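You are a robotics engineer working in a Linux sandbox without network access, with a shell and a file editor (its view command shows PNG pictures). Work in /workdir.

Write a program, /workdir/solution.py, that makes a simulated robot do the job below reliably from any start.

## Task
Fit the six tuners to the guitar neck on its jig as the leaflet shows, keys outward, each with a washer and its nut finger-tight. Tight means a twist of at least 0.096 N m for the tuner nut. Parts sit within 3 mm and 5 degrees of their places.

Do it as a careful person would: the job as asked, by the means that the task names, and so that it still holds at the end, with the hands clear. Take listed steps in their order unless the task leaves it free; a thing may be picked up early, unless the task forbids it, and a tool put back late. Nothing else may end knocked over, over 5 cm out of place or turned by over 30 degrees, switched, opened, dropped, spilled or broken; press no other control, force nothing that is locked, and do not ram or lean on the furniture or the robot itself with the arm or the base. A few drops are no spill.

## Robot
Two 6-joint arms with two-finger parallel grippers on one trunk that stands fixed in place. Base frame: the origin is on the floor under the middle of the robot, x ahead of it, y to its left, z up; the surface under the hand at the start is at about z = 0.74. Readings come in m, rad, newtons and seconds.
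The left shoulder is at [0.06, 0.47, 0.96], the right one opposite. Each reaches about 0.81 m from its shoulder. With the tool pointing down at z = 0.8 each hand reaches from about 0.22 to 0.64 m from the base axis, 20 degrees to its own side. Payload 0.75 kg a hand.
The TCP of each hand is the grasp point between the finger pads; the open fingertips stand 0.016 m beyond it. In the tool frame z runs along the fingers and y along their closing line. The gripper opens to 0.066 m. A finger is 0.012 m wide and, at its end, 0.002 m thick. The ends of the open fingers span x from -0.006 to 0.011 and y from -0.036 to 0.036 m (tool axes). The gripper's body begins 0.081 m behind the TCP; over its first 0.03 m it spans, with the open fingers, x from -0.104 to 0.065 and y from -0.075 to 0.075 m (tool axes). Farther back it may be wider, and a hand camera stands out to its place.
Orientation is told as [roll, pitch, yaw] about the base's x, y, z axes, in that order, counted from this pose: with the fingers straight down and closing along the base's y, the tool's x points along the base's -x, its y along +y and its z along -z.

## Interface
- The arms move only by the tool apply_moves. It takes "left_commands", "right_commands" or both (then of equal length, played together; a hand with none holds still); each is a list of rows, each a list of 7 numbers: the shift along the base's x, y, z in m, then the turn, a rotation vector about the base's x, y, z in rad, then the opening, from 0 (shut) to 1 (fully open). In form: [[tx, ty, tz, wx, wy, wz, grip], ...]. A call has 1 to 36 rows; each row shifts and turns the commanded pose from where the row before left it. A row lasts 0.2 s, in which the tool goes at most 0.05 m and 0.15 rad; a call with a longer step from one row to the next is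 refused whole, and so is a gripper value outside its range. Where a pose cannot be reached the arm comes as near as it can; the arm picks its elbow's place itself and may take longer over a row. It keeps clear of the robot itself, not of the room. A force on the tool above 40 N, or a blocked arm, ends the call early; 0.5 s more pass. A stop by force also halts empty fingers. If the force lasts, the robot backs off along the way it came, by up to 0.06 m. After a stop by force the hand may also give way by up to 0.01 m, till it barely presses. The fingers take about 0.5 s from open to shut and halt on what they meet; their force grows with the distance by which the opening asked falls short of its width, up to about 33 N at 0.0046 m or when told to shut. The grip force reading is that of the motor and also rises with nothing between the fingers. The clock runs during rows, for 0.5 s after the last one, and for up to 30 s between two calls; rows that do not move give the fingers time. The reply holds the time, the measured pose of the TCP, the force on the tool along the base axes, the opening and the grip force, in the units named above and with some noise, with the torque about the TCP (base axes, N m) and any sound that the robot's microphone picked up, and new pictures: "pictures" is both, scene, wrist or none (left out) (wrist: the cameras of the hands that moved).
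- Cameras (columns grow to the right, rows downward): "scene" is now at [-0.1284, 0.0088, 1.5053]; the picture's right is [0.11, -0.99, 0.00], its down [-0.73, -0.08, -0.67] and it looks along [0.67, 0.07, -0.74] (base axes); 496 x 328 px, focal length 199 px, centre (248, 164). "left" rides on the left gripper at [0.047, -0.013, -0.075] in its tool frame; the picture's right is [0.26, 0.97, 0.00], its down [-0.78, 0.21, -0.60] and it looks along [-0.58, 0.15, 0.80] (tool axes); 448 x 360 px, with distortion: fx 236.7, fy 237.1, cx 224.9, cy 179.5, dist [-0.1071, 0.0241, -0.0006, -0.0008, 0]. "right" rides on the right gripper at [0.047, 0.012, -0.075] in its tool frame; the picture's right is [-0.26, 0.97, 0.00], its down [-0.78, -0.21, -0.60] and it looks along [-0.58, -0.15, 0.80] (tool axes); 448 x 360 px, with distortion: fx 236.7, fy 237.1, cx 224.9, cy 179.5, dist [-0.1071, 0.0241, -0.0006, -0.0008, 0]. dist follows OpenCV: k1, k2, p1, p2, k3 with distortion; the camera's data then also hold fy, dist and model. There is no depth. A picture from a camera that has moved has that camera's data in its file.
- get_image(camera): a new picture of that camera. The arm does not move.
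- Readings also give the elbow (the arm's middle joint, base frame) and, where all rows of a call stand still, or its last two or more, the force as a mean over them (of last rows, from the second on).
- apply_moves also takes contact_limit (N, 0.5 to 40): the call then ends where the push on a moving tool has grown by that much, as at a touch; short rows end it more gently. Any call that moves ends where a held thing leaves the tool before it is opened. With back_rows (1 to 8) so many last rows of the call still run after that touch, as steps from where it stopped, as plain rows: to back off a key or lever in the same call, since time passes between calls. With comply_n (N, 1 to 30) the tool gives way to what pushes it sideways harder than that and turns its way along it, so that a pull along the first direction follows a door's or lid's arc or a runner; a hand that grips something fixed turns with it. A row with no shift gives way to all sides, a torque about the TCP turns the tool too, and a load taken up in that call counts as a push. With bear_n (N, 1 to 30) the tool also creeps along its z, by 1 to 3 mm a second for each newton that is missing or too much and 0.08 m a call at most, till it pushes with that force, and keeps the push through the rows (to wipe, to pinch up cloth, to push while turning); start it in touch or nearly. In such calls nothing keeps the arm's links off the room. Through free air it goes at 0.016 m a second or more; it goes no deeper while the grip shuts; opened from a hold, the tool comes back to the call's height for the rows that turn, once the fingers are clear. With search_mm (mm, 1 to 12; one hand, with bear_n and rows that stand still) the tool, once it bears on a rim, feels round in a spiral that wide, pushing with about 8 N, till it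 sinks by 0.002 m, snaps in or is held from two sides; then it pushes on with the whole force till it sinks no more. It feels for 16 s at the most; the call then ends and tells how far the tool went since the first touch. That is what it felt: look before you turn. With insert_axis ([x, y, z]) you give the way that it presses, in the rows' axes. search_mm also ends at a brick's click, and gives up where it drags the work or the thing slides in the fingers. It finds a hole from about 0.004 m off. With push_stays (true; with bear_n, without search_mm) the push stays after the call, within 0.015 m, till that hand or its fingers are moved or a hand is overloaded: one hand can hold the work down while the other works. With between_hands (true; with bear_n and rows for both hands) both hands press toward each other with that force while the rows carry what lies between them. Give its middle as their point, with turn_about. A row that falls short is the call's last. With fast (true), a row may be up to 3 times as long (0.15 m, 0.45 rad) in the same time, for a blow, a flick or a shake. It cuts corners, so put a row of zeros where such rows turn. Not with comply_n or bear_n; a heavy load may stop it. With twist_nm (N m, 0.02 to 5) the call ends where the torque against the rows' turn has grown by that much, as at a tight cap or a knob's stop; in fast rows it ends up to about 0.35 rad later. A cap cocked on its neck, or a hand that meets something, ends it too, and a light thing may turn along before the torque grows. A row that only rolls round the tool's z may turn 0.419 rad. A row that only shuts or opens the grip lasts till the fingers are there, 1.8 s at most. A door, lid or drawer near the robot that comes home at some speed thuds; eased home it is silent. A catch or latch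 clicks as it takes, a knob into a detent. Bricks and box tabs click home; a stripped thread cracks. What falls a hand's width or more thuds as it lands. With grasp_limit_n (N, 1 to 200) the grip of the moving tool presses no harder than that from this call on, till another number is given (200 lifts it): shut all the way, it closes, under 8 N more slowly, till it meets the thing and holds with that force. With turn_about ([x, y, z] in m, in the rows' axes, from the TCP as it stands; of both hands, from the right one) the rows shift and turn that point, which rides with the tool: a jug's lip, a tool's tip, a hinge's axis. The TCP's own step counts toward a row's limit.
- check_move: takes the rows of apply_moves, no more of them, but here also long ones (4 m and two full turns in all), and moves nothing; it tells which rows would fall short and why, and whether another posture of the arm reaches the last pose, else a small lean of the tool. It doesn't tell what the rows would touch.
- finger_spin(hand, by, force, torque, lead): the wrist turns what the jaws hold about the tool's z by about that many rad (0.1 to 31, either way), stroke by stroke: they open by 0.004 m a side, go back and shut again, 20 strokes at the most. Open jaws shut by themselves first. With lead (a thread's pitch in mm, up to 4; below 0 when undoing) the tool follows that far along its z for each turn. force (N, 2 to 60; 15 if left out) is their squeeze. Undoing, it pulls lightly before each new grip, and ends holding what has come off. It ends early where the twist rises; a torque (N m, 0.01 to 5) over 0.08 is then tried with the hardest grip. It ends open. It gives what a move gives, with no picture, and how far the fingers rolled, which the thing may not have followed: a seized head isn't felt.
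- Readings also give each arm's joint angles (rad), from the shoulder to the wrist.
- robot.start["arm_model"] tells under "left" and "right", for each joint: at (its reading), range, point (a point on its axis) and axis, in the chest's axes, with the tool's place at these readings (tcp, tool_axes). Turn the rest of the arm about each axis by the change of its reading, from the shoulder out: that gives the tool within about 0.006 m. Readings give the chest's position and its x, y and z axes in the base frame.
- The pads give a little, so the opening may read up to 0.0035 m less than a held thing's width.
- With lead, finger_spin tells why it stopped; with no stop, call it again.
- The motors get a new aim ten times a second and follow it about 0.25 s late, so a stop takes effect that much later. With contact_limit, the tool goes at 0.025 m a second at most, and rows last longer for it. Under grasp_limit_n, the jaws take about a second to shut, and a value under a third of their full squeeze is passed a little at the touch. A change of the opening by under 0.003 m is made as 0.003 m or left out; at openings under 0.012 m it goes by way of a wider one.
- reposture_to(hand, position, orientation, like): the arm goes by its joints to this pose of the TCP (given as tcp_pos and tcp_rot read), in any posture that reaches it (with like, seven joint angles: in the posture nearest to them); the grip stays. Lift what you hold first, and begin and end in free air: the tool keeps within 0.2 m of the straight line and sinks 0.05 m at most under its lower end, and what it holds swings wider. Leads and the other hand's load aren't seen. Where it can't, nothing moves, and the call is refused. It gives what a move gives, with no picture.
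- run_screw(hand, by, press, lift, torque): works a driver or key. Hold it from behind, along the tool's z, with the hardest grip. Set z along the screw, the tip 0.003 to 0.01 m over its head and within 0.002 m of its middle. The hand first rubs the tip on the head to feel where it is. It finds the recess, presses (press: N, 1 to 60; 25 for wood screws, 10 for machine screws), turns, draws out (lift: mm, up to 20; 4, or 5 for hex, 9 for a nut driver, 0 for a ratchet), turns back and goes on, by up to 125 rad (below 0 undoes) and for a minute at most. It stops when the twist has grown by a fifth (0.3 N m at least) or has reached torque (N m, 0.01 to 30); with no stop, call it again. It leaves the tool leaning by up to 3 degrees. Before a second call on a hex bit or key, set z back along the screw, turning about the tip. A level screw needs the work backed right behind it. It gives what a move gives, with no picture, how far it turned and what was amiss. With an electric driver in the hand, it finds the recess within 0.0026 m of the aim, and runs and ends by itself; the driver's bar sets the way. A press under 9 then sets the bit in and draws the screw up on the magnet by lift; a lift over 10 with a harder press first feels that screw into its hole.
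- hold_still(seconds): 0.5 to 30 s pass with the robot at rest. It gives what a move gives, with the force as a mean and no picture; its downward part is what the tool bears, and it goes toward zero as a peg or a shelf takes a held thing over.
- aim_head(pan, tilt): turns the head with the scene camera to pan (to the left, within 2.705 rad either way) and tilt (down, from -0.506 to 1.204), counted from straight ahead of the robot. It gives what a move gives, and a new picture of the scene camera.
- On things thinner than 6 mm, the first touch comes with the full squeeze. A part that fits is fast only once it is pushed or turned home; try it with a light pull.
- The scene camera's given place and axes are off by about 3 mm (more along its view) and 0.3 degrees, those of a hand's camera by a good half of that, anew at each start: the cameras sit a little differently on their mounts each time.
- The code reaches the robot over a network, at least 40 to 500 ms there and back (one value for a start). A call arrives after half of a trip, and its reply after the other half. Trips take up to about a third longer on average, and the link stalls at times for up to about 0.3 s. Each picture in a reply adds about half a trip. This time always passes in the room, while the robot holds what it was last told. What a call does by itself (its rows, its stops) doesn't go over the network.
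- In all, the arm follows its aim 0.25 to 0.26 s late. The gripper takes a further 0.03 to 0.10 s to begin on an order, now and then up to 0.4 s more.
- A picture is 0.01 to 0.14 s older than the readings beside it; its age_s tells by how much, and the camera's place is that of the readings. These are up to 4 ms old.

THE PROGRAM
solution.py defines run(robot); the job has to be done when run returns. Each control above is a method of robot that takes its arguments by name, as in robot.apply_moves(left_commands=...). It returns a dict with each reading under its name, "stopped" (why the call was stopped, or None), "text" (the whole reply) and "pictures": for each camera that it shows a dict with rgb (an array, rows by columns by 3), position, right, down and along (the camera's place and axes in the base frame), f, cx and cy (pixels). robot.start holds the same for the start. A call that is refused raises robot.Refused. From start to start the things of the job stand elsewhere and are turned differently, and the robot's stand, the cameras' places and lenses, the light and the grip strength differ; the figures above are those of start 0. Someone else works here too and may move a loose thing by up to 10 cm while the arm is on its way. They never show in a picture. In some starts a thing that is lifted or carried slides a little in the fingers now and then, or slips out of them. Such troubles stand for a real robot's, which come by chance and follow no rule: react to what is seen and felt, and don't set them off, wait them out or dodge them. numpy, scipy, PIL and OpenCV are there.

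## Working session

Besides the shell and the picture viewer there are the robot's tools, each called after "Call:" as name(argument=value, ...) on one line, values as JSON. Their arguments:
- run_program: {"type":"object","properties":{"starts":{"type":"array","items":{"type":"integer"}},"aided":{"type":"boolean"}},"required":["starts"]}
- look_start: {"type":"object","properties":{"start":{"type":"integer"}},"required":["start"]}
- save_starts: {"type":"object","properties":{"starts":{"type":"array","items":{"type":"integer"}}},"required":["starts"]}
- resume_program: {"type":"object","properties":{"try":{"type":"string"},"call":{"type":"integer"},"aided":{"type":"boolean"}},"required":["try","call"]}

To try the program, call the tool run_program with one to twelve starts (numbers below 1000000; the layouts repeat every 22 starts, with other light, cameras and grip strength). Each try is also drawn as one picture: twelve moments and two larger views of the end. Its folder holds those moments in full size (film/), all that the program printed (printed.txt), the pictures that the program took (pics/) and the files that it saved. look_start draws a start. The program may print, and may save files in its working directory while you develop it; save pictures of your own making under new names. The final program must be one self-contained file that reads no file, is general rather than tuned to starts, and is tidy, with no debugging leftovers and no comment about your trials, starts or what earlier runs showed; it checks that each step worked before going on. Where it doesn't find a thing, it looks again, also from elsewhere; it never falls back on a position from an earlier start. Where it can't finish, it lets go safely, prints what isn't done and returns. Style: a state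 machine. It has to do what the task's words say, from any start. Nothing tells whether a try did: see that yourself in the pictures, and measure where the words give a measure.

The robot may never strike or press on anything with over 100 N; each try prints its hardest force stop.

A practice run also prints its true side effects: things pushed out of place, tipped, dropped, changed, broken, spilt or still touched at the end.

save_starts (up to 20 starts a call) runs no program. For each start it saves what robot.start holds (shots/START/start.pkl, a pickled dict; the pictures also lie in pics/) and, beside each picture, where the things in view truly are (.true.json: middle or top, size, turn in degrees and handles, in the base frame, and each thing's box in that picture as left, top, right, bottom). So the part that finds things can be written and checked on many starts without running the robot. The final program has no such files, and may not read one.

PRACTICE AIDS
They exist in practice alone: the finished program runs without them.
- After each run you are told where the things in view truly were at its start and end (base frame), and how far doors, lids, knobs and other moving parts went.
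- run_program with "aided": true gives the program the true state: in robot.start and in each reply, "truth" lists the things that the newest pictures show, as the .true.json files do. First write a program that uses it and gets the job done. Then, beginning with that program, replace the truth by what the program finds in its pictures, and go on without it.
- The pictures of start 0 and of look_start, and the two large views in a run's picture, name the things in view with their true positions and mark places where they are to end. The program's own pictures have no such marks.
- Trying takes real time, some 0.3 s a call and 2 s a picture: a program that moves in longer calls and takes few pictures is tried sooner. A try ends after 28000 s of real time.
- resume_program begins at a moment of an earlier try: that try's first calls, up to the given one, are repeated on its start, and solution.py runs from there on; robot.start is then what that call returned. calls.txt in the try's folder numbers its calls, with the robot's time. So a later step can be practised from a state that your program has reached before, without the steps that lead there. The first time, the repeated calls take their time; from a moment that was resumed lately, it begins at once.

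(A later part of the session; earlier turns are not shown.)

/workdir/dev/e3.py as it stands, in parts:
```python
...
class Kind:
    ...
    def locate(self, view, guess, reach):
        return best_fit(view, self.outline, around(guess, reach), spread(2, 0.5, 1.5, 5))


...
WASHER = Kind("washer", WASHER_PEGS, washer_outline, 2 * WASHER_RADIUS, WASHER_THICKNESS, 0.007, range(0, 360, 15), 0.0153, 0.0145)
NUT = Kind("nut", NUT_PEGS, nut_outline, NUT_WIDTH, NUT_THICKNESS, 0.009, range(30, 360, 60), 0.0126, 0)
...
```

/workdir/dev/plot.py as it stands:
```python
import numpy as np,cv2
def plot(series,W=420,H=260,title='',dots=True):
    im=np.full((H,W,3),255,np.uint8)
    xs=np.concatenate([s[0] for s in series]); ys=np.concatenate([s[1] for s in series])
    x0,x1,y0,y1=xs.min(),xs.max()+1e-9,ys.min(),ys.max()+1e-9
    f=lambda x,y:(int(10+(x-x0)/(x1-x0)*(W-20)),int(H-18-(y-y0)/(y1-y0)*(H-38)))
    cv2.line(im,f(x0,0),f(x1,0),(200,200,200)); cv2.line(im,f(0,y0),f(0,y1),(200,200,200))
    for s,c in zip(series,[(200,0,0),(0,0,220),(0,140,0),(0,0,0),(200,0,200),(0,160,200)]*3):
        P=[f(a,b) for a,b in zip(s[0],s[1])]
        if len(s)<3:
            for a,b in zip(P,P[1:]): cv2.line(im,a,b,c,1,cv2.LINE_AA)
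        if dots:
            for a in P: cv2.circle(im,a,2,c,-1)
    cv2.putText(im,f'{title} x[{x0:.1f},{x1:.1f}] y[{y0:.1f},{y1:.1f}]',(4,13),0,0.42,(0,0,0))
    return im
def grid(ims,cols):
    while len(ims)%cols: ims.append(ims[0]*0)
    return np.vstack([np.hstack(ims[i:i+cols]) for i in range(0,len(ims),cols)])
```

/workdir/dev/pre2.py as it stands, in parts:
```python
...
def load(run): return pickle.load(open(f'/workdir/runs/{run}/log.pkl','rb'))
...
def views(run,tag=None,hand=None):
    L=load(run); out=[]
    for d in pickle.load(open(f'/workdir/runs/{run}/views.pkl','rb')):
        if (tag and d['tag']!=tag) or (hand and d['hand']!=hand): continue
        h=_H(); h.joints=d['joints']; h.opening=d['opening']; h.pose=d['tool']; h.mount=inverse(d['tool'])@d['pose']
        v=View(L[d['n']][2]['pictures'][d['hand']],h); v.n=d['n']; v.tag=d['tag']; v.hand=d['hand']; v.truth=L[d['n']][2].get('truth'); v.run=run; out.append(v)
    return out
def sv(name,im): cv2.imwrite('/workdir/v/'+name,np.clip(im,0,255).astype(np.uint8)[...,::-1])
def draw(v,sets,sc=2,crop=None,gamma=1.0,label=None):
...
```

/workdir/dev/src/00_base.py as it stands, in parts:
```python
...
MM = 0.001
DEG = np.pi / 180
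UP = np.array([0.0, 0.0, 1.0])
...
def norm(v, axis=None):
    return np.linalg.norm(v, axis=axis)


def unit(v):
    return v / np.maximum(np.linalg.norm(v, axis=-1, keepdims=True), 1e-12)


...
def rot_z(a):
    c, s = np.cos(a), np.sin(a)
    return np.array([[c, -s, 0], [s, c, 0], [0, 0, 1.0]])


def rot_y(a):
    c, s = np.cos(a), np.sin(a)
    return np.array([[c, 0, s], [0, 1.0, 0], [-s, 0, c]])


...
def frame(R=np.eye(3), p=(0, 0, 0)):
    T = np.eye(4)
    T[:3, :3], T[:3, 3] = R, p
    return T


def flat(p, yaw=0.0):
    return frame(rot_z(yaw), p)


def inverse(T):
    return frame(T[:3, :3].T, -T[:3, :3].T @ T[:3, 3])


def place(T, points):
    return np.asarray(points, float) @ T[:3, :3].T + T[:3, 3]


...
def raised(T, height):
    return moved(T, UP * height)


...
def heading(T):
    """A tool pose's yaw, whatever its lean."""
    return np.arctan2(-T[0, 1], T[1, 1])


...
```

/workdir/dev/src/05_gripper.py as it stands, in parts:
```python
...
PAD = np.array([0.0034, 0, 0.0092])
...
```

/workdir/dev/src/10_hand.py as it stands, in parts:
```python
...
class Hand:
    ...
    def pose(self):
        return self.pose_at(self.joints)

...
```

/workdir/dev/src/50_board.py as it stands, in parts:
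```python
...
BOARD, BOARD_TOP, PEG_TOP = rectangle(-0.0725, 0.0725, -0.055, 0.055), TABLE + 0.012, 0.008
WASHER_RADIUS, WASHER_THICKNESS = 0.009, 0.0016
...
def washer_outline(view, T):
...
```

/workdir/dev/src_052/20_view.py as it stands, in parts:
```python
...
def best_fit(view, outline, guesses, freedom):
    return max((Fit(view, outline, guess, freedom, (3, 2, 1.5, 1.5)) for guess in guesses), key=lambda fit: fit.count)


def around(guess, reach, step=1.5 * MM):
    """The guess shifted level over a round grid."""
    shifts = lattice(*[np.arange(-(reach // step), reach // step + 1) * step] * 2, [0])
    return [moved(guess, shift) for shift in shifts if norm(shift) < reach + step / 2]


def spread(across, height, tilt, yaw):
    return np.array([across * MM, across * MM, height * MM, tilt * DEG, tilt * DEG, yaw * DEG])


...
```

```bash
cd /workdir/dev; cat x3a.py; python3 x3a.py 054 | cut -c1-220 | head -120; ls ../runs | tail -12
```

```text
import sys,glob,re
import numpy as np
R=[]
for d in sorted(glob.glob('/workdir/runs/%s*'%sys.argv[1])):
    cur=None
    for l in open(d+'/out.txt'):
        l=re.sub(' +',' ',l.strip()).replace('[ ','[').replace(' ]',']')
        if l.startswith('plan washer') or l.startswith('plan nut'):
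            w=l.split(); cur=dict(s=d.split('start')[1],kind=w[1],hand=w[3][0],lean=int(w[w.index('lean')+1]),src='flat' if ' flat' in l else 'peg',ev=[]); R.append(cur)
        elif cur is None: continue
        elif l.startswith('== '): cur['n']=l.split()[-1]
        elif l.startswith('near'): cur['near']=float(l.split()[2]); cur['off']=np.round(np.array(re.search(r'\[(.*?)\]',l).group(1).split(),float),1)
        elif l.startswith('shut'): cur['calls']=int(l.split()[1]); cur['e']=np.round(np.array(re.search(r'\[(.*?)\]',l).group(1).split(),float),1); cur['op']=float(re.search(r'op ([\d.]+)',l).group(1)); cur['t0']=re.findall(r'\], (\d+)\)',l)
        elif l.startswith('lifted'): cur['t1']=re.findall(r'([\d.]+)\], (\d+)\)',l); cur['board']=l.split()[-1]
        elif l.startswith('CARRIED'): cur['sh']=float(l.split()[2]); cur['t2']=re.findall(r'\], (\d+)\)',l)
        elif l.startswith('LANDED'): cur['land']=l.split(' ',2)[2]
        elif l.startswith(('MISSED','!!','Trace')) or 'stopped' in l and "['" not in l: cur['ev'].append(l[:60])
if __name__=='__main__':
  for kind in ('washer','nut'):
    for src in ('peg','flat'):
        Q=[r for r in R if r['kind']==kind and r['src']==src]; tl=lambda r:max([min(int(x),abs(180-int(x))) for x in r.get('t2',[])[:1]+r.get('t0',[])[:1]] or [0])
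        good=[r for r in Q if 'sh' in r and tl(r)<=8 and not r['ev'] and r.get('board','[]') in('[]','[0.752]')]
        print('##',kind,src,len(Q),'good',len(good),'calls',np.median([r['calls'] for r in good]),'op',np.percentile([r['op'] for r in good],[0,50,100]),'near',np.percentile([r['near'] for r in good],[0,50]),'held',np.percentile([r['sh'] for r in good],[0,50]))
        for r in Q:
            if not any(r is g for g in good): print('  ',r['s'],r.get('n'),r['hand'],r['lean'],r.get('near'),r.get('off'),r.get('e'),r.get('op'),r.get('t0'),r.get('t1'),r.get('board'),r.get('t2'),r['ev'][:1])
## washer peg 46 good 34 calls 10.5 op [16.2 16.8 18.1] near [0.46 0.72] held [0.61 0.92]
   0 454 r 22 0.75 [ 0.8 -0.5 -0.4] [ 1.   1.  -1.9] 16.8 ['0'] [('0.767', '4')] [0.756] ['17'] []
   0 506 r -12 0.56 [ 5.7 -1.5 -0.1] [-0.3 -1.4 -0.2] 16.0 ['17'] [('0.779', '18')] [0.76] ['18'] []
   1 326 r 22 0.67 [-1.2 -0.9 -0.3] [-1.5 -1.1  0.6] 14.1 ['33'] None None None ['MISSED peg']
   1 417 r -12 0.75 [-0.8  0.5 -0.3] [ 0.5 -0.2 -0.1] 16.2 ['9'] [('0.776', '9')] [0.752] ['9'] []
   16 340 r 22 0.66 [-0.1 -0.6 -0.4] [-1.4  0.4  1. ] 16.8 ['16'] [('0.772', '16')] [] None ['[365] apply_moves stopped: stopped in row 5 (right hand): th']
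   16 400 r 22 0.77 [-0.4 -0.3 -0.3] [ 1.2 -0.1 -1.4] 17.0 ['12'] [('0.766', '11')] [] ['0', '11'] []
   16 423 r 22 0.75 [-0.6 -1.6 -0.4] [ 0.5  0.3 -0. ] 16.3 ['0'] [('0.767', '1')] [0.752] ['33', '1'] []
   3 457 r -12 0.72 [ 1.3  0.1 -0.4] [1.5 0.1 0.6] 17.5 ['2'] [('0.776', '3')] [] ['12', '2', '28'] []
   5 169 r 12 0.75 [-0.6 -0.5 -0.2] [ 0.1  0.4 -0.4] 17.0 ['14'] [('0.773', '14')] [] ['14'] []
   6 375 l 30 0.64 [-0.4  0.3 -0.4] [-1.3 -2.1 -0.3] 17.0 ['16'] [('0.768', '16')] [0.752] None ['[409] apply_moves stopped: stopped in row 5 (left hand): the']
   6 537 r 22 0.79 [ 1.2  0.9 -0.2] [-0.4 -1.5  0.6] 17.0 ['16'] [('0.771', '17')] [0.752] None ['[559] apply_moves stopped: stopped in row 17 (right hand): t']
   9 289 r -12 0.48 [-1.7 -0.3  0.1] [1.3 0.8 1.3] 15.0 ['20'] None None None ['MISSED peg']
## washer flat 34 good 10 calls 6.0 op [16.1 16.2 16.5] near [0.43 0.84] held [0.15 0.93]
   0 339 r 30 0.79 [ 2.8 -2.2  0.1] [-1.9 -2.6  4.1] 14.9 ['0'] None None None ['MISSED flat']
   0 377 r 12 0.23 [ 2.2 -4.9  0. ] None None None None None None ['MISSED flat']
   0 402 r 22 0.76 [ 4.7 -3.6  0. ] [ 3.8 -4.2  3.9] 12.2 [] None None None ['MISSED flat']
   0 486 r 30 0.87 [ 7.  -1.8  0. ] [-1.4 -6.   3.8] 16.4 ['180'] [('0.752', '179')] [0.76] ['179'] []
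   0 521 r 22 0.74 [ 4.5 -4.9  0. ] [ 1.9 -6.6  4. ] 16.2 ['179'] [('0.746', '179')] [0.76] ['179'] []
   1 366 r 22 0.79 [0.4 2.7 0.2] [-2.4  0.9  3.2] 14.7 ['180'] None None None ['MISSED flat']
   16 293 r 22 0.79 [ 4.   4.5 -0.2] [-3.7 -4.2  3.6] 14.2 ['0'] None None None ['MISSED flat']
   16 396 r -22 0.31 [ 0.4  6.  -0. ] None None None None None None ['MISSED flat']
   16 442 r 0 0.28 [-0.1  2.5  0.1] None None None None None None ['MISSED flat']
   3 380 r 22 0.54 [ 1.4 -0.4  0.2] [4.3 2.1 3.4] 14.0 [] None None None ['MISSED flat']
   3 473 r 12 0.79 [ 3.2 -0.2 -0.1] None None None None None None ['[489] apply_moves stopped: stopped in row 1 (right hand): th']
   3 496 r 12 0.9 [ 3.3 -0.2 -0.2] [-3.  -3.3  3.4] 15.4 ['0'] None None None ['MISSED peg']
   3 508 r 12 0.87 [ 1.6  2.7 -0. ] [-3.8 -1.8  4. ] 16.9 ['1'] None None None ['[525] apply_moves stopped: stopped in row 3 (right hand): th']
   5 186 r 12 0.08 [-4.2  1.4  0. ] None None None None None None ['MISSED flat']
   5 216 r 12 0.08 [-0.6 -2.1 -0. ] None None None None None None ['MISSED flat']
   5 238 r 30 0.05 [-2.5 -1.5  0. ] None None None None None None ['MISSED flat']
   5 258 r 22 0.05 [-2.5 -2.9  0. ] None None None None None None ['MISSED flat']
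   5 317 r -12 0.07 [-4.7  1.5  0. ] None None None None None None ['MISSED flat']
   6 433 l -22 0.72 [-1.1  1.7 -0.1] [-3.1 -3.8  3.6] 14.9 [] None None None ['MISSED flat']
   6 483 r 22 0.89 [-1.1  0.  -0. ] [-2.8 -0.1  4.2] 15.1 ['180'] None None None ['MISSED flat']
   6 520 r 22 0.87 [ 0.1  1.4 -0. ] [-4.6 -0.1  4.4] 16.2 ['0'] None None None ['[530] apply_moves stopped: stopped in row 3 (right hand): th']
   9 331 r -12 0.48 [-3.1 -4.1 -0.1] [-3.6  3.6  3.8] 16.2 ['0'] None None None ['[344] apply_moves stopped: stopped in row 3 (right hand): th']
   9 375 r 12 0.7 [-4.9 -2.1 -0.2] [-2.1 -5.4  4. ] 16.4 ['9'] [('0.756', '9')] [0.752] ['10'] []
   9 408 r 22 0.62 [-2.9  0.6  0.1] [-1.  -0.   4.4] 17.2 ['0'] [('0.741', '0')] [0.752] None ['!! TROUBLE a part slipped out of the fingers 420']
## nut peg 48 good 47 calls 9.0 op [13.5 13.7 13.8] near [0.74 0.88] held [0.69 0.83]
   0 245 r -12 0.96 [ 0.1 -0.6 -0.1] [ 1.3 -0.4 -0.4] 13.7 ['0'] [('0.774', '1')] [0.752] ['90', '2'] []
## nut flat 28 good 26 calls 7.0 op [13.5 13.7 13.9] near [0.83 0.95] held [0.47 0.82]
   0 272 r 22 1.0 [ 3.2 -0.1 -0.1] [-1.   1.8  3.7] 13.7 ['90', '0'] [('0.747', '90'), ('0.754', '1')] [0.752] ['1'] []
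   5 103 r 12 0.13 [-0.1 -0.2  0. ] None None None None None None ['MISSED flat']
053_start2
053_start3
053_start4
053_start8
054_start0
054_start1
054_start12
054_start16
054_start3
054_start5
054_start6
054_start9
```

```bash
cd /workdir/dev; cat off.py lg.py pre2.py | head -90; grep -n "shut" ../runs/054_start6/out.txt | head -3; sed -n '/== pick 375/,/== flatpick/p' ../runs/054_start6/out.txt | cut -c1-200 | head
```

```text
# offline restore of a checkpoint
import glob,pickle,sys
exec(''.join(open(_f).read() for _f in sorted(glob.glob('/workdir/dev/src/*.py')))+open('/workdir/dev/devtail.py').read())
from plot import plot,grid
class _R:
    n=0; log=[]
def job_at(run,n): return restore(_R(),open('/workdir/runs/%s/ck/%d.pkl'%(run,n),'rb').read())
from pre2 import *
import sys
run,a,b=sys.argv[1],int(sys.argv[2]),int(sys.argv[3]); hand=sys.argv[4] if len(sys.argv)>4 else 'right'; name=sys.argv[5] if len(sys.argv)>5 else None
L=load(run); base=len(open(f'/workdir/runs/{run}/calls.txt').read().strip().split('\n'))-(len(L)-1)
f=lambda v,d=1:' '.join('%.*f'%(d,x) for x in v)
for i in range(a,b+1):
    if not 0<=i-base<len(L): continue
    n,k,o=L[i-base]
    if 'time' not in o or hand+'_tcp_pos' not in o or n=='get_image': print(i,n); continue
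    rows=k.get(hand+'_commands'); p=np.array(o[hand+'_tcp_pos'])
    print(i,len(rows) if rows else n,f(np.sum(rows,0)[:3]*1e3) if rows else '','| p',f(p*1e3),'r',f(np.array(o[hand+'_tcp_rot'])/DEG),'op %.1f'%(o[hand+'_opening']*1e3),'F',f(o[hand+'_ft_force'],0),'|',*['%s t%s y%s'%(f(np.array(t['centre'])*1e3,0),t['tilt'],t['yaw']) for t in o.get('truth',[]) if name and name==t['name'][-len(name):] and norm(t['centre']-p)<0.04])
import glob,pickle,sys
exec(''.join(open(_f).read() for _f in sorted(glob.glob('/workdir/dev/src/*.py'))))
trace=print
from plot import plot,grid
np.set_printoptions(suppress=True,linewidth=200,precision=2)
def load(run): return pickle.load(open(f'/workdir/runs/{run}/log.pkl','rb'))
class _H: pass
def views(run,tag=None,hand=None):
    L=load(run); out=[]
    for d in pickle.load(open(f'/workdir/runs/{run}/views.pkl','rb')):
        if (tag and d['tag']!=tag) or (hand and d['hand']!=hand): continue
        h=_H(); h.joints=d['joints']; h.opening=d['opening']; h.pose=d['tool']; h.mount=inverse(d['tool'])@d['pose']
        v=View(L[d['n']][2]['pictures'][d['hand']],h); v.n=d['n']; v.tag=d['tag']; v.hand=d['hand']; v.truth=L[d['n']][2].get('truth'); v.run=run; out.append(v)
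    return out
def sv(name,im): cv2.imwrite('/workdir/v/'+name,np.clip(im,0,255).astype(np.uint8)[...,::-1])
def draw(v,sets,sc=2,crop=None,gamma=1.0,label=None):
    im=cv2.resize((255*(v.rgb/255)**gamma).astype(np.uint8),None,fx=sc,fy=sc,interpolation=cv2.INTER_CUBIC)
    for P,c in zip(sets,[(0,255,0),(0,255,255),(255,0,255),(255,255,0),(60,120,255)]*9):
        if len(P):
            for q in v.project(P): cv2.circle(im,tuple(np.clip(np.round((q+.5)*sc-.5),-9999,9999).astype(int)),1,c,-1)
    if crop is not None:
        c,r=crop; u=np.round((v.project(np.array(c))+.5)*sc).astype(int); r=int(r*sc); im=cv2.copyMakeBorder(im,2*r,2*r,2*r,2*r,0); u=np.clip(u,-r,[448*sc+r,360*sc+r]).astype(int); im=im[u[1]+r:u[1]+3*r,u[0]+r:u[0]+3*r]
    im=np.ascontiguousarray(im[::-1,::-1]); cv2.putText(im,str(label if label is not None else getattr(v,'n','')),(3,14),0,0.5,(255,255,0)); return im
19:  shut 10 [-0.38 -0.41 -0.19] op 13.8 [([0.457, -0.148, 0.763], 0)]
27:  shut 7 [ 3.   -2.99  3.06] op 13.5 [([0.528, -0.009, 0.743], 0)]
35:  shut 17 [ 1.06  0.22 -0.09] op 13.5 [([0.458, -0.182, 0.763], 0)]
== pick 375
near 39 0.64 [-0.35  0.32 -0.35] [ 0.17 -0.18 -6.45]
  shut 27 [-1.32 -2.11 -0.28] op 17.0 [([0.484, -0.084, 0.765], 16)]
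  lifted [-3.67  0.22  3.92] op 17.0 [([0.482, -0.083, 0.768], 16)] [0.752]
   [409] apply_moves stopped: stopped in row 5 (left hand): the held thing left the tool; the commanded pose is now the measured one
   [409] ['stopped in row 5 (left hand): the held thing left the tool; the commanded pose is now the measured one']
!! TROUBLE a part slipped out of the fingers 409
relocate 0.98 [-0.52 -0.18 -2.31] -0.0006725736809334299
plan washer 2 right [517.4  -81.61] lean 30 yaws -179 250 cost 2.75 peg 
== pick 416
```

```bash
cd /workdir/dev; cat > x3b.py <<'E'
from pre2 import *
import re
rows=[]
for d in sorted(glob.glob('/workdir/runs/054*')):
    run=d.split('/')[-1]; L=load(run)
    for i,(n,k,o) in enumerate(L):
        if n=='apply_moves' and k.get('grasp_limit_n')==10:
            h='left' if 'left_commands' in k else 'right'
            if abs(k[h+'_commands'][0][6]*66-14.5)>0.1: continue
            P=lambda j:np.array(L[j][2][h+'_tcp_pos']); R=Rotation.from_euler('xyz',o[h+'_tcp_rot']).as_matrix()@rot_y(np.pi)
            if P(i)[2]<0.757: continue
            A=rot_z(heading(frame(R))); sh=np.array([0.06,0.47 if h=='left' else -0.47,0]); rad=unit((P(i)-sh)*[1,1,0])
            t=[t for t in o['truth'] if t['name']=='fibre washer' and norm(t['centre'][:2]-P(i)[:2])<0.015]
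            shakes=0
            for j in range(i-1,0,-1):
                if L[j][0]!='apply_moves': break
                if not np.any(np.array(L[j][1][h+'_commands'])[:,:6]): shakes+=1
            rows.append((t[0]['tilt'] if t else -1,run[9:],i,shakes,round(abs(A[:,1]@rad),2),(P(i-1)-P(i-2))@A*1e3,(P(i)-P(i-1))@A*1e3,(P(i+1)-P(i))@A*1e3,round(L[i-1][2][h+'_opening']*1e3,1),round(o[h+'_opening']*1e3,1)))
for r in sorted(rows,key=lambda r:r[0]): print(*r)
E
python3 x3b.py
```

```text
-1 6 446 0 0.03 [1.21 0.12 0.  ] [1.13 4.07 0.3 ] [ 0.34 -0.42 -0.1 ] 29.7 14.9
0 0 350 0 0.19 [ 0.   0.  -0.1] [ 0.37  2.62 -0.1 ] [ 0.24 -2.69  0.3 ] 30.0 14.9
0 0 370 2 0.47 [-0.04  0.3   0.4 ] [-1.46 -0.4   1.4 ] [3.46 2.   4.6 ] 26.2 17.4
0 0 395 1 0.4 [ 0.96  0.42 -1.4 ] [ 0.3   0.04 -0.1 ] [2.06 1.35 6.9 ] 22.1 17.4
0 0 479 3 0.47 [0.09 0.11 0.2 ] [-1.4  -0.97  1.2 ] [3.84 1.65 6.4 ] 23.5 16.8
0 1 359 1 0.51 [ 0.31 -0.19 -0.2 ] [ 0.41 -0.49 -0.3 ] [3.16 1.68 7.9 ] 22.5 16.2
0 12 309 0 0.08 [ 0.09 -0.21 -0.2 ] [1.19 2.01 0.  ] [-1.56  0.02  9.4 ] 28.7 16.3
0 12 358 1 0.57 [-0.15  0.69  0.1 ] [ 0.02  1.1  -0.2 ] [1.01 1.37 8.1 ] 23.9 17.5
0 12 437 3 0.07 [1.02 0.29 0.5 ] [ 0.4  -0.08  0.5 ] [-0.7  -0.77  9.  ] 23.9 18.1
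0 16 307 0 0.02 [ 0.   0.  -0.1] [2.15 4.85 0.5 ] [ 0.09 -5.95 -0.1 ] 30.0 14.2
0 16 331 3 0.67 [ 1.76 -0.6  -0.2 ] [ 0.19 -0.26 -0.4 ] [1.98 1.04 8.2 ] 24.2 17.3
0 16 435 2 0.41 [-0.71  0.71  0.1 ] [-0.   -0.71  0.1 ] [ 2.83 -1.84  6.  ] 26.9 16.3
0 3 504 0 0.12 [ 0.93  0.17 -0.1 ] [ 1.01  3.58 -2.9 ] [ 0.46 -0.73  0.8 ] 29.2 15.4
0 5 251 1 0.09 [-0.25 -0.13 -0.1 ] [-0.76 -0.38 -0.7 ] [ 1.08  1.01 10.6 ] 22.7 16.3
0 5 310 1 0.1 [0.64 0.63 1.2 ] [1.84 0.11 1.5 ] [ 0.22  0.03 11.  ] 21.4 17.0
0 6 365 0 0.55 [-0.09  0.18  0.  ] [-0.73  4.34  0.1 ] [ 5.38 -4.68  4.4 ] 29.7 16.5
0 6 425 1 0.68 [ 0.21 -0.19 -0.1 ] [ 0.13 -0.6  -0.1 ] [1.92 1.79 7.2 ] 22.7 17.3
0 6 529 0 0.06 [ 0.07  0.07 -0.1 ] [ 3.83  0.45 -0.1 ] [-3.69 -0.31  9.8 ] 30.0 16.2
0 9 343 0 0.1 [ 0.08 -0.06 -0.1 ] [ 2.12 -2.88  0.  ] [-6.14  0.72  5.8 ] 29.6 16.2
0 9 437 2 0.05 [-0.09 -0.29  0.1 ] [-0.18 -0.26  0.1 ] [ 1.96  0.24 12.  ] 27.0 16.6
0 9 455 0 0.45 [-0.1 -0.1 -0.1] [-1.81 -3.14  0.2 ] [4.59 2.75 7.6 ] 28.0 16.2
0 9 474 1 0.05 [-0.03 -0.1   0.1 ] [-0.06  0.13  0.  ] [ 0.67 -0.53 11.8 ] 24.0 16.8
1 1 390 2 0.06 [-0.09  0.05  0.1 ] [-0.45  0.02  0.  ] [-0.48  0.16  9.6 ] 24.3 16.8
1 12 376 0 0.0 [ 0.06  0.08 -0.1 ] [ 2.3   2.64 -0.1 ] [-2.62 -0.04 10.6 ] 29.8 16.1
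1 12 409 0 0.13 [ 0.1  -0.02  0.  ] [6.25 4.02 0.1 ] [-5.07 -2.39 10.7 ] 29.8 16.1
1 12 486 3 0.01 [-0.9   0.21 -0.2 ] [-0.78  1.6  -0.5 ] [ 4.01  0.95 17.5 ] 23.4 16.5
1 12 505 0 0.09 [ 0.09 -0.05 -0.1 ] [ 1.87 -0.78  0.  ] [-5.93 -0.14  9.2 ] 30.0 16.1
1 16 286 2 0.58 [-0.1  -0.03  0.1 ] [-0.22  0.04  0.  ] [2.08 2.74 5.2 ] 26.6 17.3
1 3 524 0 0.12 [ 0.09 -0.04 -0.1 ] [ 1.67  2.03 -0.2 ] [-3.99 -0.56  8.7 ] 29.2 16.9
1 5 209 3 0.06 [0.44 0.06 0.2 ] [ 0.38 -0.13  1.1 ] [ 0.47 -0.48 10.9 ] 24.0 16.6
1 6 476 7 0.78 [-0.49 -0.42  0.4 ] [-0.61  0.28  1.2 ] [ 0.12 -0.5   9.9 ] 23.0 17.3
1 6 513 2 0.76 [-1.1   0.07  1.  ] [-0.81  0.28  1.7 ] [ 0.64 -1.28  7.9 ] 25.9 17.3
1 9 324 1 0.01 [ 0.25 -0.19  0.7 ] [ 0.13 -0.25  0.4 ] [0.95 0.   9.8 ] 21.6 16.6
1 9 401 1 0.01 [ 0.96 -0.61 -0.6 ] [ 0.19 -0.06  0.  ] [ 0.48 -0.15 11.5 ] 24.8 16.4
2 0 332 7 0.45 [0.58 0.18 0.2 ] [ 0.52  0.58 -1.7 ] [2.8  0.91 6.4 ] 22.7 17.4
2 1 300 2 0.51 [-0.19 -0.21  0.1 ] [-0.1 -0.1  0.1] [2.44 1.5  6.  ] 25.8 17.4
2 3 448 6 0.39 [-0.19 -0.21  0.4 ] [-1.08 -0.63  3.4 ] [1.28 0.63 6.7 ] 26.2 16.4
2 3 466 1 0.16 [-0.79 -0.33 -0.8 ] [-1.12  0.05 -0.1 ] [ 4.21  0.47 15.1 ] 22.0 17.5
3 0 428 1 0.12 [0.22 0.01 0.1 ] [0.18 0.14 0.  ] [ 0.62  0.15 10.  ] 24.6 16.8
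3 1 408 1 0.01 [-0.09  0.05 -0.5 ] [0.95 0.28 0.2 ] [-0.91 -0.42  9.8 ] 24.0 16.8
3 12 393 1 0.04 [ 0.15 -0.62  0.2 ] [-0.28  0.58 -0.5 ] [ 3.18 -0.07 13.7 ] 23.9 16.3
3 3 349 8 0.64 [-0.27 -0.52  0.1 ] [0.22 0.02 0.  ] [ 0.38 -1.4   8.9 ] 25.6 17.5
3 5 231 2 0.07 [ 0.58  0.33 -0.1 ] [-0.28 -0.06  0.  ] [ 0.36 -0.    9.2 ] 26.7 17.4
3 5 293 5 0.15 [0.   0.32 0.  ] [-0.66 -0.09  0.  ] [ 1.84  0.44 10.9 ] 24.0 16.6
4 12 291 3 0.58 [ 0.02 -0.2   0.1 ] [ 0.02 -0.2   0.  ] [1.43 0.67 7.6 ] 22.6 17.5
4 9 368 4 0.08 [ 0.16 -0.15 -0.5 ] [-0.5  -0.26 -1.7 ] [ 0.27 -0.82 10.1 ] 27.0 16.4
5 12 333 4 0.62 [-0.46 -0.45  0.2 ] [-0.98 -0.2   0.5 ] [3.42 2.96 5.5 ] 25.6 17.3
7 16 389 3 0.16 [0.14 0.17 0.  ] [-1.2   0.58 -1.6 ] [ 1.03  0.49 10.5 ] 22.8 16.3
7 3 373 1 0.36 [0.28 0.14 0.1 ] [0.28 0.43 0.1 ] [2.19 0.37 7.9 ] 22.0 16.3
7 6 344 5 0.31 [ 0.09  0.29 -0.1 ] [-0.65  0.94  0.3 ] [2.45 1.12 4.8 ] 22.7 16.5
9 1 434 2 0.08 [0.  0.  0.1] [-0.6   0.57 -0.1 ] [ 3.2  -0.42 14.6 ] 24.3 16.2
12 16 414 1 0.64 [-1.29 -1.24  2.4 ] [-0.27  0.54  0.  ] [2.78 4.21 4.1 ] 23.8 17.0
14 5 179 1 0.12 [0.14 0.03 0.6 ] [ 0.31 -0.44  0.5 ] [ 0.53 -0.11 10.  ] 23.7 17.0
16 16 363 3 0.6 [ 0.72 -0.3  -0.9 ] [0.  0.  0.1] [1.89 0.99 9.2 ] 24.0 16.8
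16 6 407 4 0.17 [ 0.52  0.62 -0.1 ] [ 1.04  1.66 -0.1 ] [2.63 0.27 4.  ] 25.7 17.0
16 6 557 2 0.69 [ 0.38  0.71 -0.2 ] [0.17 1.01 0.  ] [0.66 1.32 8.2 ] 25.9 17.0
17 0 514 1 0.17 [ 0.14  0.39 -0.2 ] [0.   0.91 0.  ] [ 2.05 -0.53 13.5 ] 21.4 16.0
20 9 311 3 0.05 [-0.95 -0.64 -1.6 ] [-0.09 -0.29  0.2 ] [-0.03 -0.1   0.  ] 24.0 15.0
33 1 345 2 0.53 [-0.28 -0.41  0.1 ] [ 1.56  0.96 -0.8 ] [-0.19 -0.31  0.1 ] 25.8 14.1
178 12 453 0 0.14 [ 0.   0.  -0.1] [0.52 4.47 0.2 ] [-1.59 -2.   10.3 ] 29.6 16.3
180 6 493 0 0.04 [0. 0. 0.] [1.27 0.26 0.1 ] [ 0.12 -1.25  0.1 ] 30.0 15.1
```

```bash
cd /workdir/dev; cat > x3c.py <<'E'
from pre2 import *
import re
for d in sorted(glob.glob('/workdir/runs/054*')):
    run=d.split('/')[-1]; out=[]
    for v in views(run,'held'):
        t=[t for t in v.truth if t['name'] in('fibre washer','tuner nut') and t['centre'][2]>0.8]
        if not t: continue
        kind=WASHER if 'washer' in t[0]['name'] else NUT
        g=flat(np.array(t[0]['centre'])+UP*kind.thickness/2)
        g[:3,3]=place(v.tool,[g0 for g0 in place(inverse(v.tool),g[:3,3])*[1,0,1]])
        fit=best_fit(v,kind.outline,[T@flat((0,0,0),heading(v.tool)+np.pi/2) for z in(-2,0,2) for T in around(raised(g,z*MM),3.1*MM)],spread(2,2,10,5))
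        n=fit.pose[:3,2]@rot_z(heading(v.tool))
        out.append('%s%s y%.1f (%.0f,%.0f) t%d s%.1f'%(kind.name[0],v.hand[0],place(inverse(v.tool),fit.pose[:3,3]-fit.pose[:3,2]*kind.thickness/2)[1]*1e3,n[0]/DEG,n[1]/DEG,t[0]['tilt'],fit.share))
    print(run,' | '.join(o for o in out if o[0]=='w'))
E
python3 x3c.py
```

```text
054_start0 wr y-0.3 (2,3) t1 s1.0 | wr y-0.4 (-1,6) t1 s1.0 | wr y-0.0 (3,-3) t1 s0.3 | wr y-0.3 (-0,-1) t3 s0.9 | wr y-0.4 (-1,2) t1 s1.0 | wr y-0.3 (4,6) t17 s1.0 | wr y-0.2 (1,3) t179 s1.0 | wr y0.0 (8,-15) t18 s1.0 | wr y-0.2 (-2,4) t179 s1.0
054_start1 wr y-0.1 (1,3) t3 s1.0 | wr y-0.1 (-2,-0) t179 s1.0 | wr y-0.2 (-3,6) t0 s1.0
054_start12 wr y-0.1 (-2,-0) t3 s1.0 | wr y-0.3 (-2,1) t2 s1.0 | wr y-0.3 (-2,5) t5 s1.0 | wr y-0.2 (0,4) t2 s1.0 | wr y-0.1 (-1,1) t1 s1.0 | wr y-0.2 (-0,3) t3 s1.0 | wr y0.0 (4,0) t0 s1.0 | wr y-0.7 (2,0) t0 s1.0 | wr y-0.1 (-2,1) t177 s1.0 | wr y-0.0 (3,0) t2 s0.9 | wr y-0.3 (-0,0) t0 s1.0
054_start16 wr y-0.2 (2,4) t2 s1.0 | wr y-0.3 (0,4) t1 s1.0 | wr y-0.3 (4,-5) t7 s0.8 | wr y-0.2 (-4,5) t11 s0.9 | wr y-0.2 (-1,2) t1 s0.8
054_start3 wr y-0.2 (1,1) t4 s1.0 | wr y-0.4 (9,-7) t7 s0.9 | wr y-0.3 (-7,7) t1 s0.9 | wr y-0.1 (-0,2) t2 s0.6
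054_start5 wr y0.5 (-0,0) t14 s0.1 | wr y3.3 (-2,-0) t2 s0.1 | wr y-0.4 (-5,4) t3 s1.0 | wr y3.0 (-2,-1) t0 s0.1 | wr y1.9 (13,3) t3 s0.2 | wr y-2.1 (-1,-0) t1 s0.1
054_start6 wl y0.1 (-2,-3) t5 s1.0 | wl y0.4 (-2,-1) t1 s1.0 | wr y-0.2 (0,2) t1 s1.0 | wr y-0.2 (0,1) t0 s1.0 | wr y-0.2 (1,3) t1 s1.0
054_start9 wr y-0.3 (-1,1) t1 s0.9 | wr y-0.3 (0,-3) t3 s0.9 | wr y-0.3 (-8,-1) t10 s1.0 | wr y-0.2 (1,-2) t2 s1.0 | wr y-0.4 (-0,1) t2 s0.8 | wr y-0.4 (-5,3) t0 s0.9 | wr y-0.3 (-0,-0) t2 s1.0 | wr y-0.3 (-0,3) t4 s0.6
```

```bash
cd /workdir/dev; python3 lg.py 054_start16 352 365 right washer | cut -c1-150; python3 lg.py 054_start5 174 181 right washer| cut -c1-150; python3 lg.py 054_start9 300 312 right washer| cut -c1-150;  python3 lg.py 054_start1 334 346 right washer| cut -c1-150
```

```text
352 1 -2.3 5.5 -1.2 | p 601.0 -271.3 768.4 r -0.7 19.3 163.0 op 24.0 F -8 -4 1 | 615 -235 761 t0 y-104.0 574 -260 761 t0 y-103.0 607 -267 761 t0 y-104
353 1 0.0 0.0 0.0 | p 600.9 -270.3 768.5 r -0.9 19.1 162.8 op 26.9 F -10 -5 1 | 615 -235 761 t0 y-104.0 574 -260 761 t0 y-103.0 607 -267 761 t0 y-104.
354 1 0.5 -6.7 3.3 | p 600.9 -272.2 767.5 r -0.8 19.1 163.1 op 26.9 F 10 5 -3 | 574 -260 761 t0 y-103.0 607 -267 761 t0 y-104.0
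355 1 -0.2 6.9 -1.9 | p 600.2 -271.2 767.3 r -0.7 19.2 163.0 op 26.9 F -5 -3 0 | 615 -235 761 t0 y-104.0 574 -260 761 t0 y-103.0 607 -267 761 t0 y-104
356 1 3.1 -5.2 2.8 | p 601.0 -270.4 769.1 r -0.7 19.3 163.1 op 26.9 F -7 -3 -0 | 615 -235 761 t0 y-104.0 574 -260 761 t0 y-103.0 607 -267 761 t0 y-104
357 1 -2.3 -1.5 0.3 | p 601.7 -270.9 769.4 r -0.7 19.3 163.1 op 26.9 F 9 4 -3 | 615 -235 761 t0 y-104.0 574 -260 761 t0 y-103.0 607 -267 761 t0 y-104.
358 1 -3.1 5.4 -2.3 | p 600.2 -271.3 767.5 r -0.7 19.3 162.9 op 26.9 F 10 4 -2 | 615 -235 761 t0 y-104.0 574 -260 761 t0 y-103.0 607 -267 761 t0 y-104
359 1 2.9 -0.3 -0.9 | p 599.8 -271.2 767.4 r -0.6 19.3 162.9 op 26.9 F -7 -4 0 | 615 -235 761 t0 y-104.0 574 -260 761 t0 y-103.0 607 -267 761 t0 y-104
360 1 2.4 -3.9 1.1 | p 602.0 -271.1 769.0 r -0.8 19.4 163.1 op 26.9 F -8 -3 0 | 615 -235 761 t0 y-104.0 574 -260 761 t0 y-103.0 607 -267 761 t0 y-104.
361 1 -4.7 4.4 2.8 | p 600.3 -270.8 768.3 r -0.7 19.3 162.9 op 26.9 F 10 5 -3 | 615 -235 761 t0 y-104.0 574 -260 761 t0 y-103.0 607 -267 761 t0 y-104.
362 1 0.0 0.0 0.0 | p 599.7 -270.3 767.4 r -0.7 19.3 162.9 op 24.0 F 10 4 -3 | 615 -235 761 t0 y-104.0 574 -260 761 t0 y-103.0 607 -267 761 t0 y-104.0
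363 1 0.0 0.0 0.0 | p 599.7 -270.3 767.5 r -0.7 19.3 162.9 op 16.8 F 7 2 0 | 615 -234 761 t0 y-104.0 574 -259 761 t0 y-103.0 608 -266 763 t16 y-106.0
364 2 2.5 -1.5 15.8 | p 597.6 -270.7 776.7 r -0.3 18.6 163.2 op 16.8 F -1 -0 -5 | 574 -259 761 t0 y-103.0 606 -267 772 t16 y-106.0
365 8 -105.7 -5.2 28.2 | p 563.2 -271.6 829.3 r -0.2 19.2 163.5 op 14.2 F 0 -0 -0 |
174 1 -3.7 0.6 -21.5 | p 481.0 -261.2 775.7 r 0.8 14.8 33.9 op 29.8 F 1 1 2 | 480 -225 761 t0 y-100.0 475 -259 761 t0 y-99.0 508 -264 761 t0 y-99.0
175 1 -2.1 2.9 -1.9 | p 480.5 -261.2 773.1 r 0.8 14.8 33.7 op 29.8 F 1 0 3 | 480 -225 761 t0 y-100.0 475 -259 761 t0 y-99.0 508 -264 761 t0 y-99.0
176 1 4.2 0.9 3.5 | p 480.0 -261.3 773.2 r 0.9 15.4 33.7 op 29.8 F -11 -5 2 | 480 -225 761 t0 y-100.0 475 -259 761 t0 y-99.0 508 -264 761 t0 y-99.0
177 1 1.2 -1.2 1.2 | p 480.0 -261.3 773.3 r 0.9 15.4 33.7 op 29.8 F -9 -5 3 | 480 -225 761 t0 y-100.0 475 -259 761 t0 y-99.0 508 -264 761 t0 y-99.0
178 1 0.0 0.0 0.0 | p 480.1 -261.2 773.9 r 0.9 15.6 33.7 op 23.7 F -11 -5 2 | 480 -225 761 t0 y-100.0 475 -259 761 t0 y-99.0 508 -264 761 t0 y-99.0
179 1 0.0 0.0 0.0 | p 480.6 -261.4 774.4 r 0.8 15.6 33.7 op 17.0 F -11 -6 3 | 481 -225 761 t0 y-100.0 475 -260 763 t14 y-100.0 508 -264 761 t0 y-99.0
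180 2 3.7 2.0 22.9 | p 481.1 -261.2 784.4 r 0.9 17.0 33.7 op 17.0 F -1 -1 -4 | 476 -260 773 t14 y-100.0 508 -264 761 t0 y-99.0
181 28 -112.6 -20.4 22.5 | p 376.0 -280.0 823.0 r 0.1 8.5 -162.9 op 17.0 F 4 2 1 | 380 -270 816 t14 y64.0
300 1 0.0 0.0 0.0 | p 600.9 -320.7 772.7 r -2.1 -12.9 18.2 op 24.0 F 7 2 -2 | 609 -295 761 t0 y-101.0 569 -321 761 t0 y-101.0 602 -328 761 t0 y-101.0
301 1 4.5 -5.0 -6.0 | p 601.9 -321.3 773.2 r -2.1 -13.0 18.8 op 24.0 F -12 -2 2 | 609 -295 761 t0 y-101.0 569 -321 761 t0 y-101.0 602 -328 761 t0 y-10
302 1 -1.1 4.6 0.0 | p 602.8 -321.6 772.5 r -2.1 -13.0 18.6 op 24.0 F -12 -4 4 | 609 -295 761 t0 y-101.0 569 -321 761 t0 y-101.0 602 -328 761 t0 y-101
303 1 0.4 1.5 3.7 | p 603.1 -320.7 773.8 r -2.1 -13.0 18.5 op 24.0 F -11 -4 1 | 609 -295 761 t0 y-101.0 569 -321 761 t0 y-101.0 602 -328 761 t0 y-101.
304 1 -1.7 -4.0 2.1 | p 602.9 -320.3 773.7 r -2.1 -12.9 18.6 op 24.0 F 9 3 -1 | 609 -295 761 t0 y-101.0 569 -321 761 t0 y-101.0 602 -328 761 t0 y-101.
305 1 0.4 -2.5 0.1 | p 602.0 -320.7 772.4 r -2.1 -12.8 18.8 op 24.0 F 6 3 -3 | 609 -295 761 t0 y-101.0 569 -321 761 t0 y-101.0 602 -328 761 t0 y-101.0
306 1 2.6 0.5 -0.6 | p 602.2 -321.8 773.0 r -2.0 -12.7 18.7 op 24.0 F -9 -1 -0 | 609 -295 761 t0 y-101.0 569 -321 761 t0 y-101.0 602 -328 761 t0 y-101
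307 1 -1.5 5.7 -2.7 | p 602.7 -321.2 773.5 r -2.0 -12.8 18.5 op 24.0 F -8 -2 1 | 609 -295 761 t0 y-101.0 569 -321 761 t0 y-101.0 602 -328 761 t0 y-101
308 1 0.0 0.0 0.0 | p 604.1 -320.2 774.8 r -2.0 -12.9 18.5 op 27.0 F -12 -5 3 | 609 -295 761 t0 y-101.0 569 -321 761 t0 y-101.0 602 -328 761 t0 y-101.
309 1 -1.4 -6.6 4.2 | p 602.2 -321.0 773.3 r -2.0 -12.6 18.7 op 27.0 F 8 4 -2 | 609 -295 761 t0 y-101.0 569 -321 761 t0 y-101.0 602 -328 761 t0 y-101.
310 1 0.0 0.0 0.0 | p 601.5 -321.9 771.7 r -2.0 -12.6 18.7 op 24.0 F 12 4 -2 | 609 -295 761 t0 y-101.0 569 -321 761 t0 y-101.0 602 -328 761 t0 y-101.0
311 1 0.0 0.0 0.0 | p 601.5 -322.2 771.9 r -2.1 -12.6 18.6 op 15.0 F 7 3 -0 | 609 -295 761 t0 y-102.0 569 -322 761 t0 y-102.0 603 -329 763 t20 y-96.0
312 1 0.0 0.0 0.0 | p 601.5 -322.3 771.9 r -2.1 -12.6 18.6 op 29.0 F 7 3 -3 | 609 -295 761 t0 y-102.0 569 -322 761 t0 y-102.0 603 -329 761 t0 y-95.0
334 1 4.0 -4.8 1.9 | p 554.6 -186.7 770.0 r 2.0 21.5 179.0 op 27.9 F -10 -5 3 | 528 -185 761 t0 y-93.0 561 -187 761 t0 y-93.0 560 -221 761 t0 y-93.0
335 1 -1.5 -2.3 1.3 | p 555.7 -188.0 770.2 r 1.9 21.5 178.9 op 27.9 F 5 5 -2 | 528 -185 761 t0 y-93.0 561 -187 761 t0 y-93.0 560 -221 761 t0 y-93.0
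336 1 -3.8 4.7 -2.2 | p 555.8 -188.7 769.6 r 1.9 21.5 178.7 op 27.9 F 4 2 1 | 528 -185 761 t0 y-93.0 561 -187 761 t0 y-93.0 560 -221 761 t0 y-93.0
337 1 -0.4 0.4 2.0 | p 555.6 -188.7 769.5 r 1.9 21.5 178.7 op 27.9 F 6 3 -0 | 528 -185 761 t0 y-93.0 561 -187 761 t0 y-93.0 560 -221 761 t0 y-93.0
338 1 1.7 2.1 -1.9 | p 555.1 -189.2 769.4 r 2.1 21.4 178.7 op 27.9 F -9 -6 3 | 528 -185 761 t0 y-93.0 561 -187 761 t0 y-93.0 560 -221 761 t0 y-93.0
339 1 -0.2 0.6 -0.5 | p 555.8 -188.1 769.9 r 2.0 21.5 178.7 op 27.9 F -9 -7 3 | 528 -185 761 t0 y-93.0 561 -187 761 t0 y-93.0 560 -221 761 t0 y-93.0
340 1 0.0 0.0 0.0 | p 556.5 -186.8 770.0 r 1.8 21.5 178.5 op 21.9 F -1 -0 2 | 528 -185 761 t0 y-93.0 561 -187 761 t0 y-93.0 560 -221 761 t0 y-93.0
341 1 1.1 -6.9 7.5 | p 554.2 -188.5 767.8 r 2.2 21.1 178.7 op 21.9 F 9 7 -5 | 528 -185 761 t0 y-93.0 561 -187 761 t0 y-93.0 560 -221 761 t0 y-93.0
342 1 -0.8 6.7 -3.2 | p 553.8 -188.9 767.7 r 2.3 21.0 178.7 op 21.9 F -4 -4 0 | 528 -185 761 t0 y-93.0 561 -187 761 t0 y-93.0 560 -221 761 t0 y-93.0
343 1 0.6 0.6 0.6 | p 554.7 -188.5 769.4 r 2.3 21.1 178.6 op 21.9 F -6 -5 1 | 528 -185 761 t0 y-93.0 561 -187 761 t0 y-92.0 560 -221 761 t0 y-93.0
344 1 0.0 0.0 0.0 | p 555.0 -188.1 769.5 r 2.2 21.1 178.6 op 25.8 F 2 1 -1 | 528 -185 761 t0 y-93.0 561 -187 761 t0 y-92.0 560 -221 761 t0 y-93.0
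345 1 0.0 0.0 0.0 | p 553.4 -189.0 768.7 r 2.6 20.9 178.6 op 14.1 F -5 -4 1 | 528 -187 761 t0 y-93.0 562 -190 765 t33 y-74.0 560 -224 761 t0 y-93.0
346 1 0.0 0.0 0.0 | p 553.6 -188.7 768.8 r 2.5 20.9 178.6 op 29.1 F 3 1 1 | 528 -187 761 t0 y-93.0 562 -190 761 t0 y-74.0 560 -224 761 t0 y-93.0
```

```bash
cd /workdir/dev; cat > x3d.py <<'E'
from pre2 import *
ims=[]
for run,n in (('054_start16',340),('054_start5',169),('054_start9',289),('054_start1',326),('054_start6',375),('054_start6',537),('054_start16',400),('054_start12',400)):
    v=[v for v in views(run,'pick') if v.n>n][0]
    t=min([t for t in v.truth if t['name']=='fibre washer'],key=lambda t:norm(t['centre']-place(v.tool,PAD)))
    g=flat([*place(v.tool,PAD)[:2],BOARD_TOP+PEG_TOP+WASHER_THICKNESS])
    fit=WASHER.locate(v,g,4.6*MM); print(run,v.n,fit.share,(fit.pose-g)[:3,3]*1e3)
    P=place(fit.pose,washer_outline(v,fit.pose)[0].points)
    ims.append(draw(v,[P],5,(fit.pose[:3,3],30),0.7,run[4:]))
sv('a.png',np.vstack([np.hstack(ims[:4]),np.hstack(ims[4:])]))
E
python3 x3d.py
```

```text
054_start16 342 0.6557377049180327 [ 0.81 -3.5  -0.42]
054_start5 171 0.7704918032786885 [ 1.15 -1.66 -0.25]
054_start9 291 0.45901639344262296 [ 2.33 -1.27 -0.15]
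054_start1 328 0.639344262295082 [-1.98  3.44 -0.25]
054_start6 378 0.6229508196721312 [-0.17 -4.91 -0.47]
054_start6 539 0.7868852459016393 [ 2.45  2.79 -0.24]
054_start16 402 0.7704918032786885 [-0.25  0.93 -0.25]
054_start12 420 0.7213114754098361 [ 3.36  2.16 -0.26]
```

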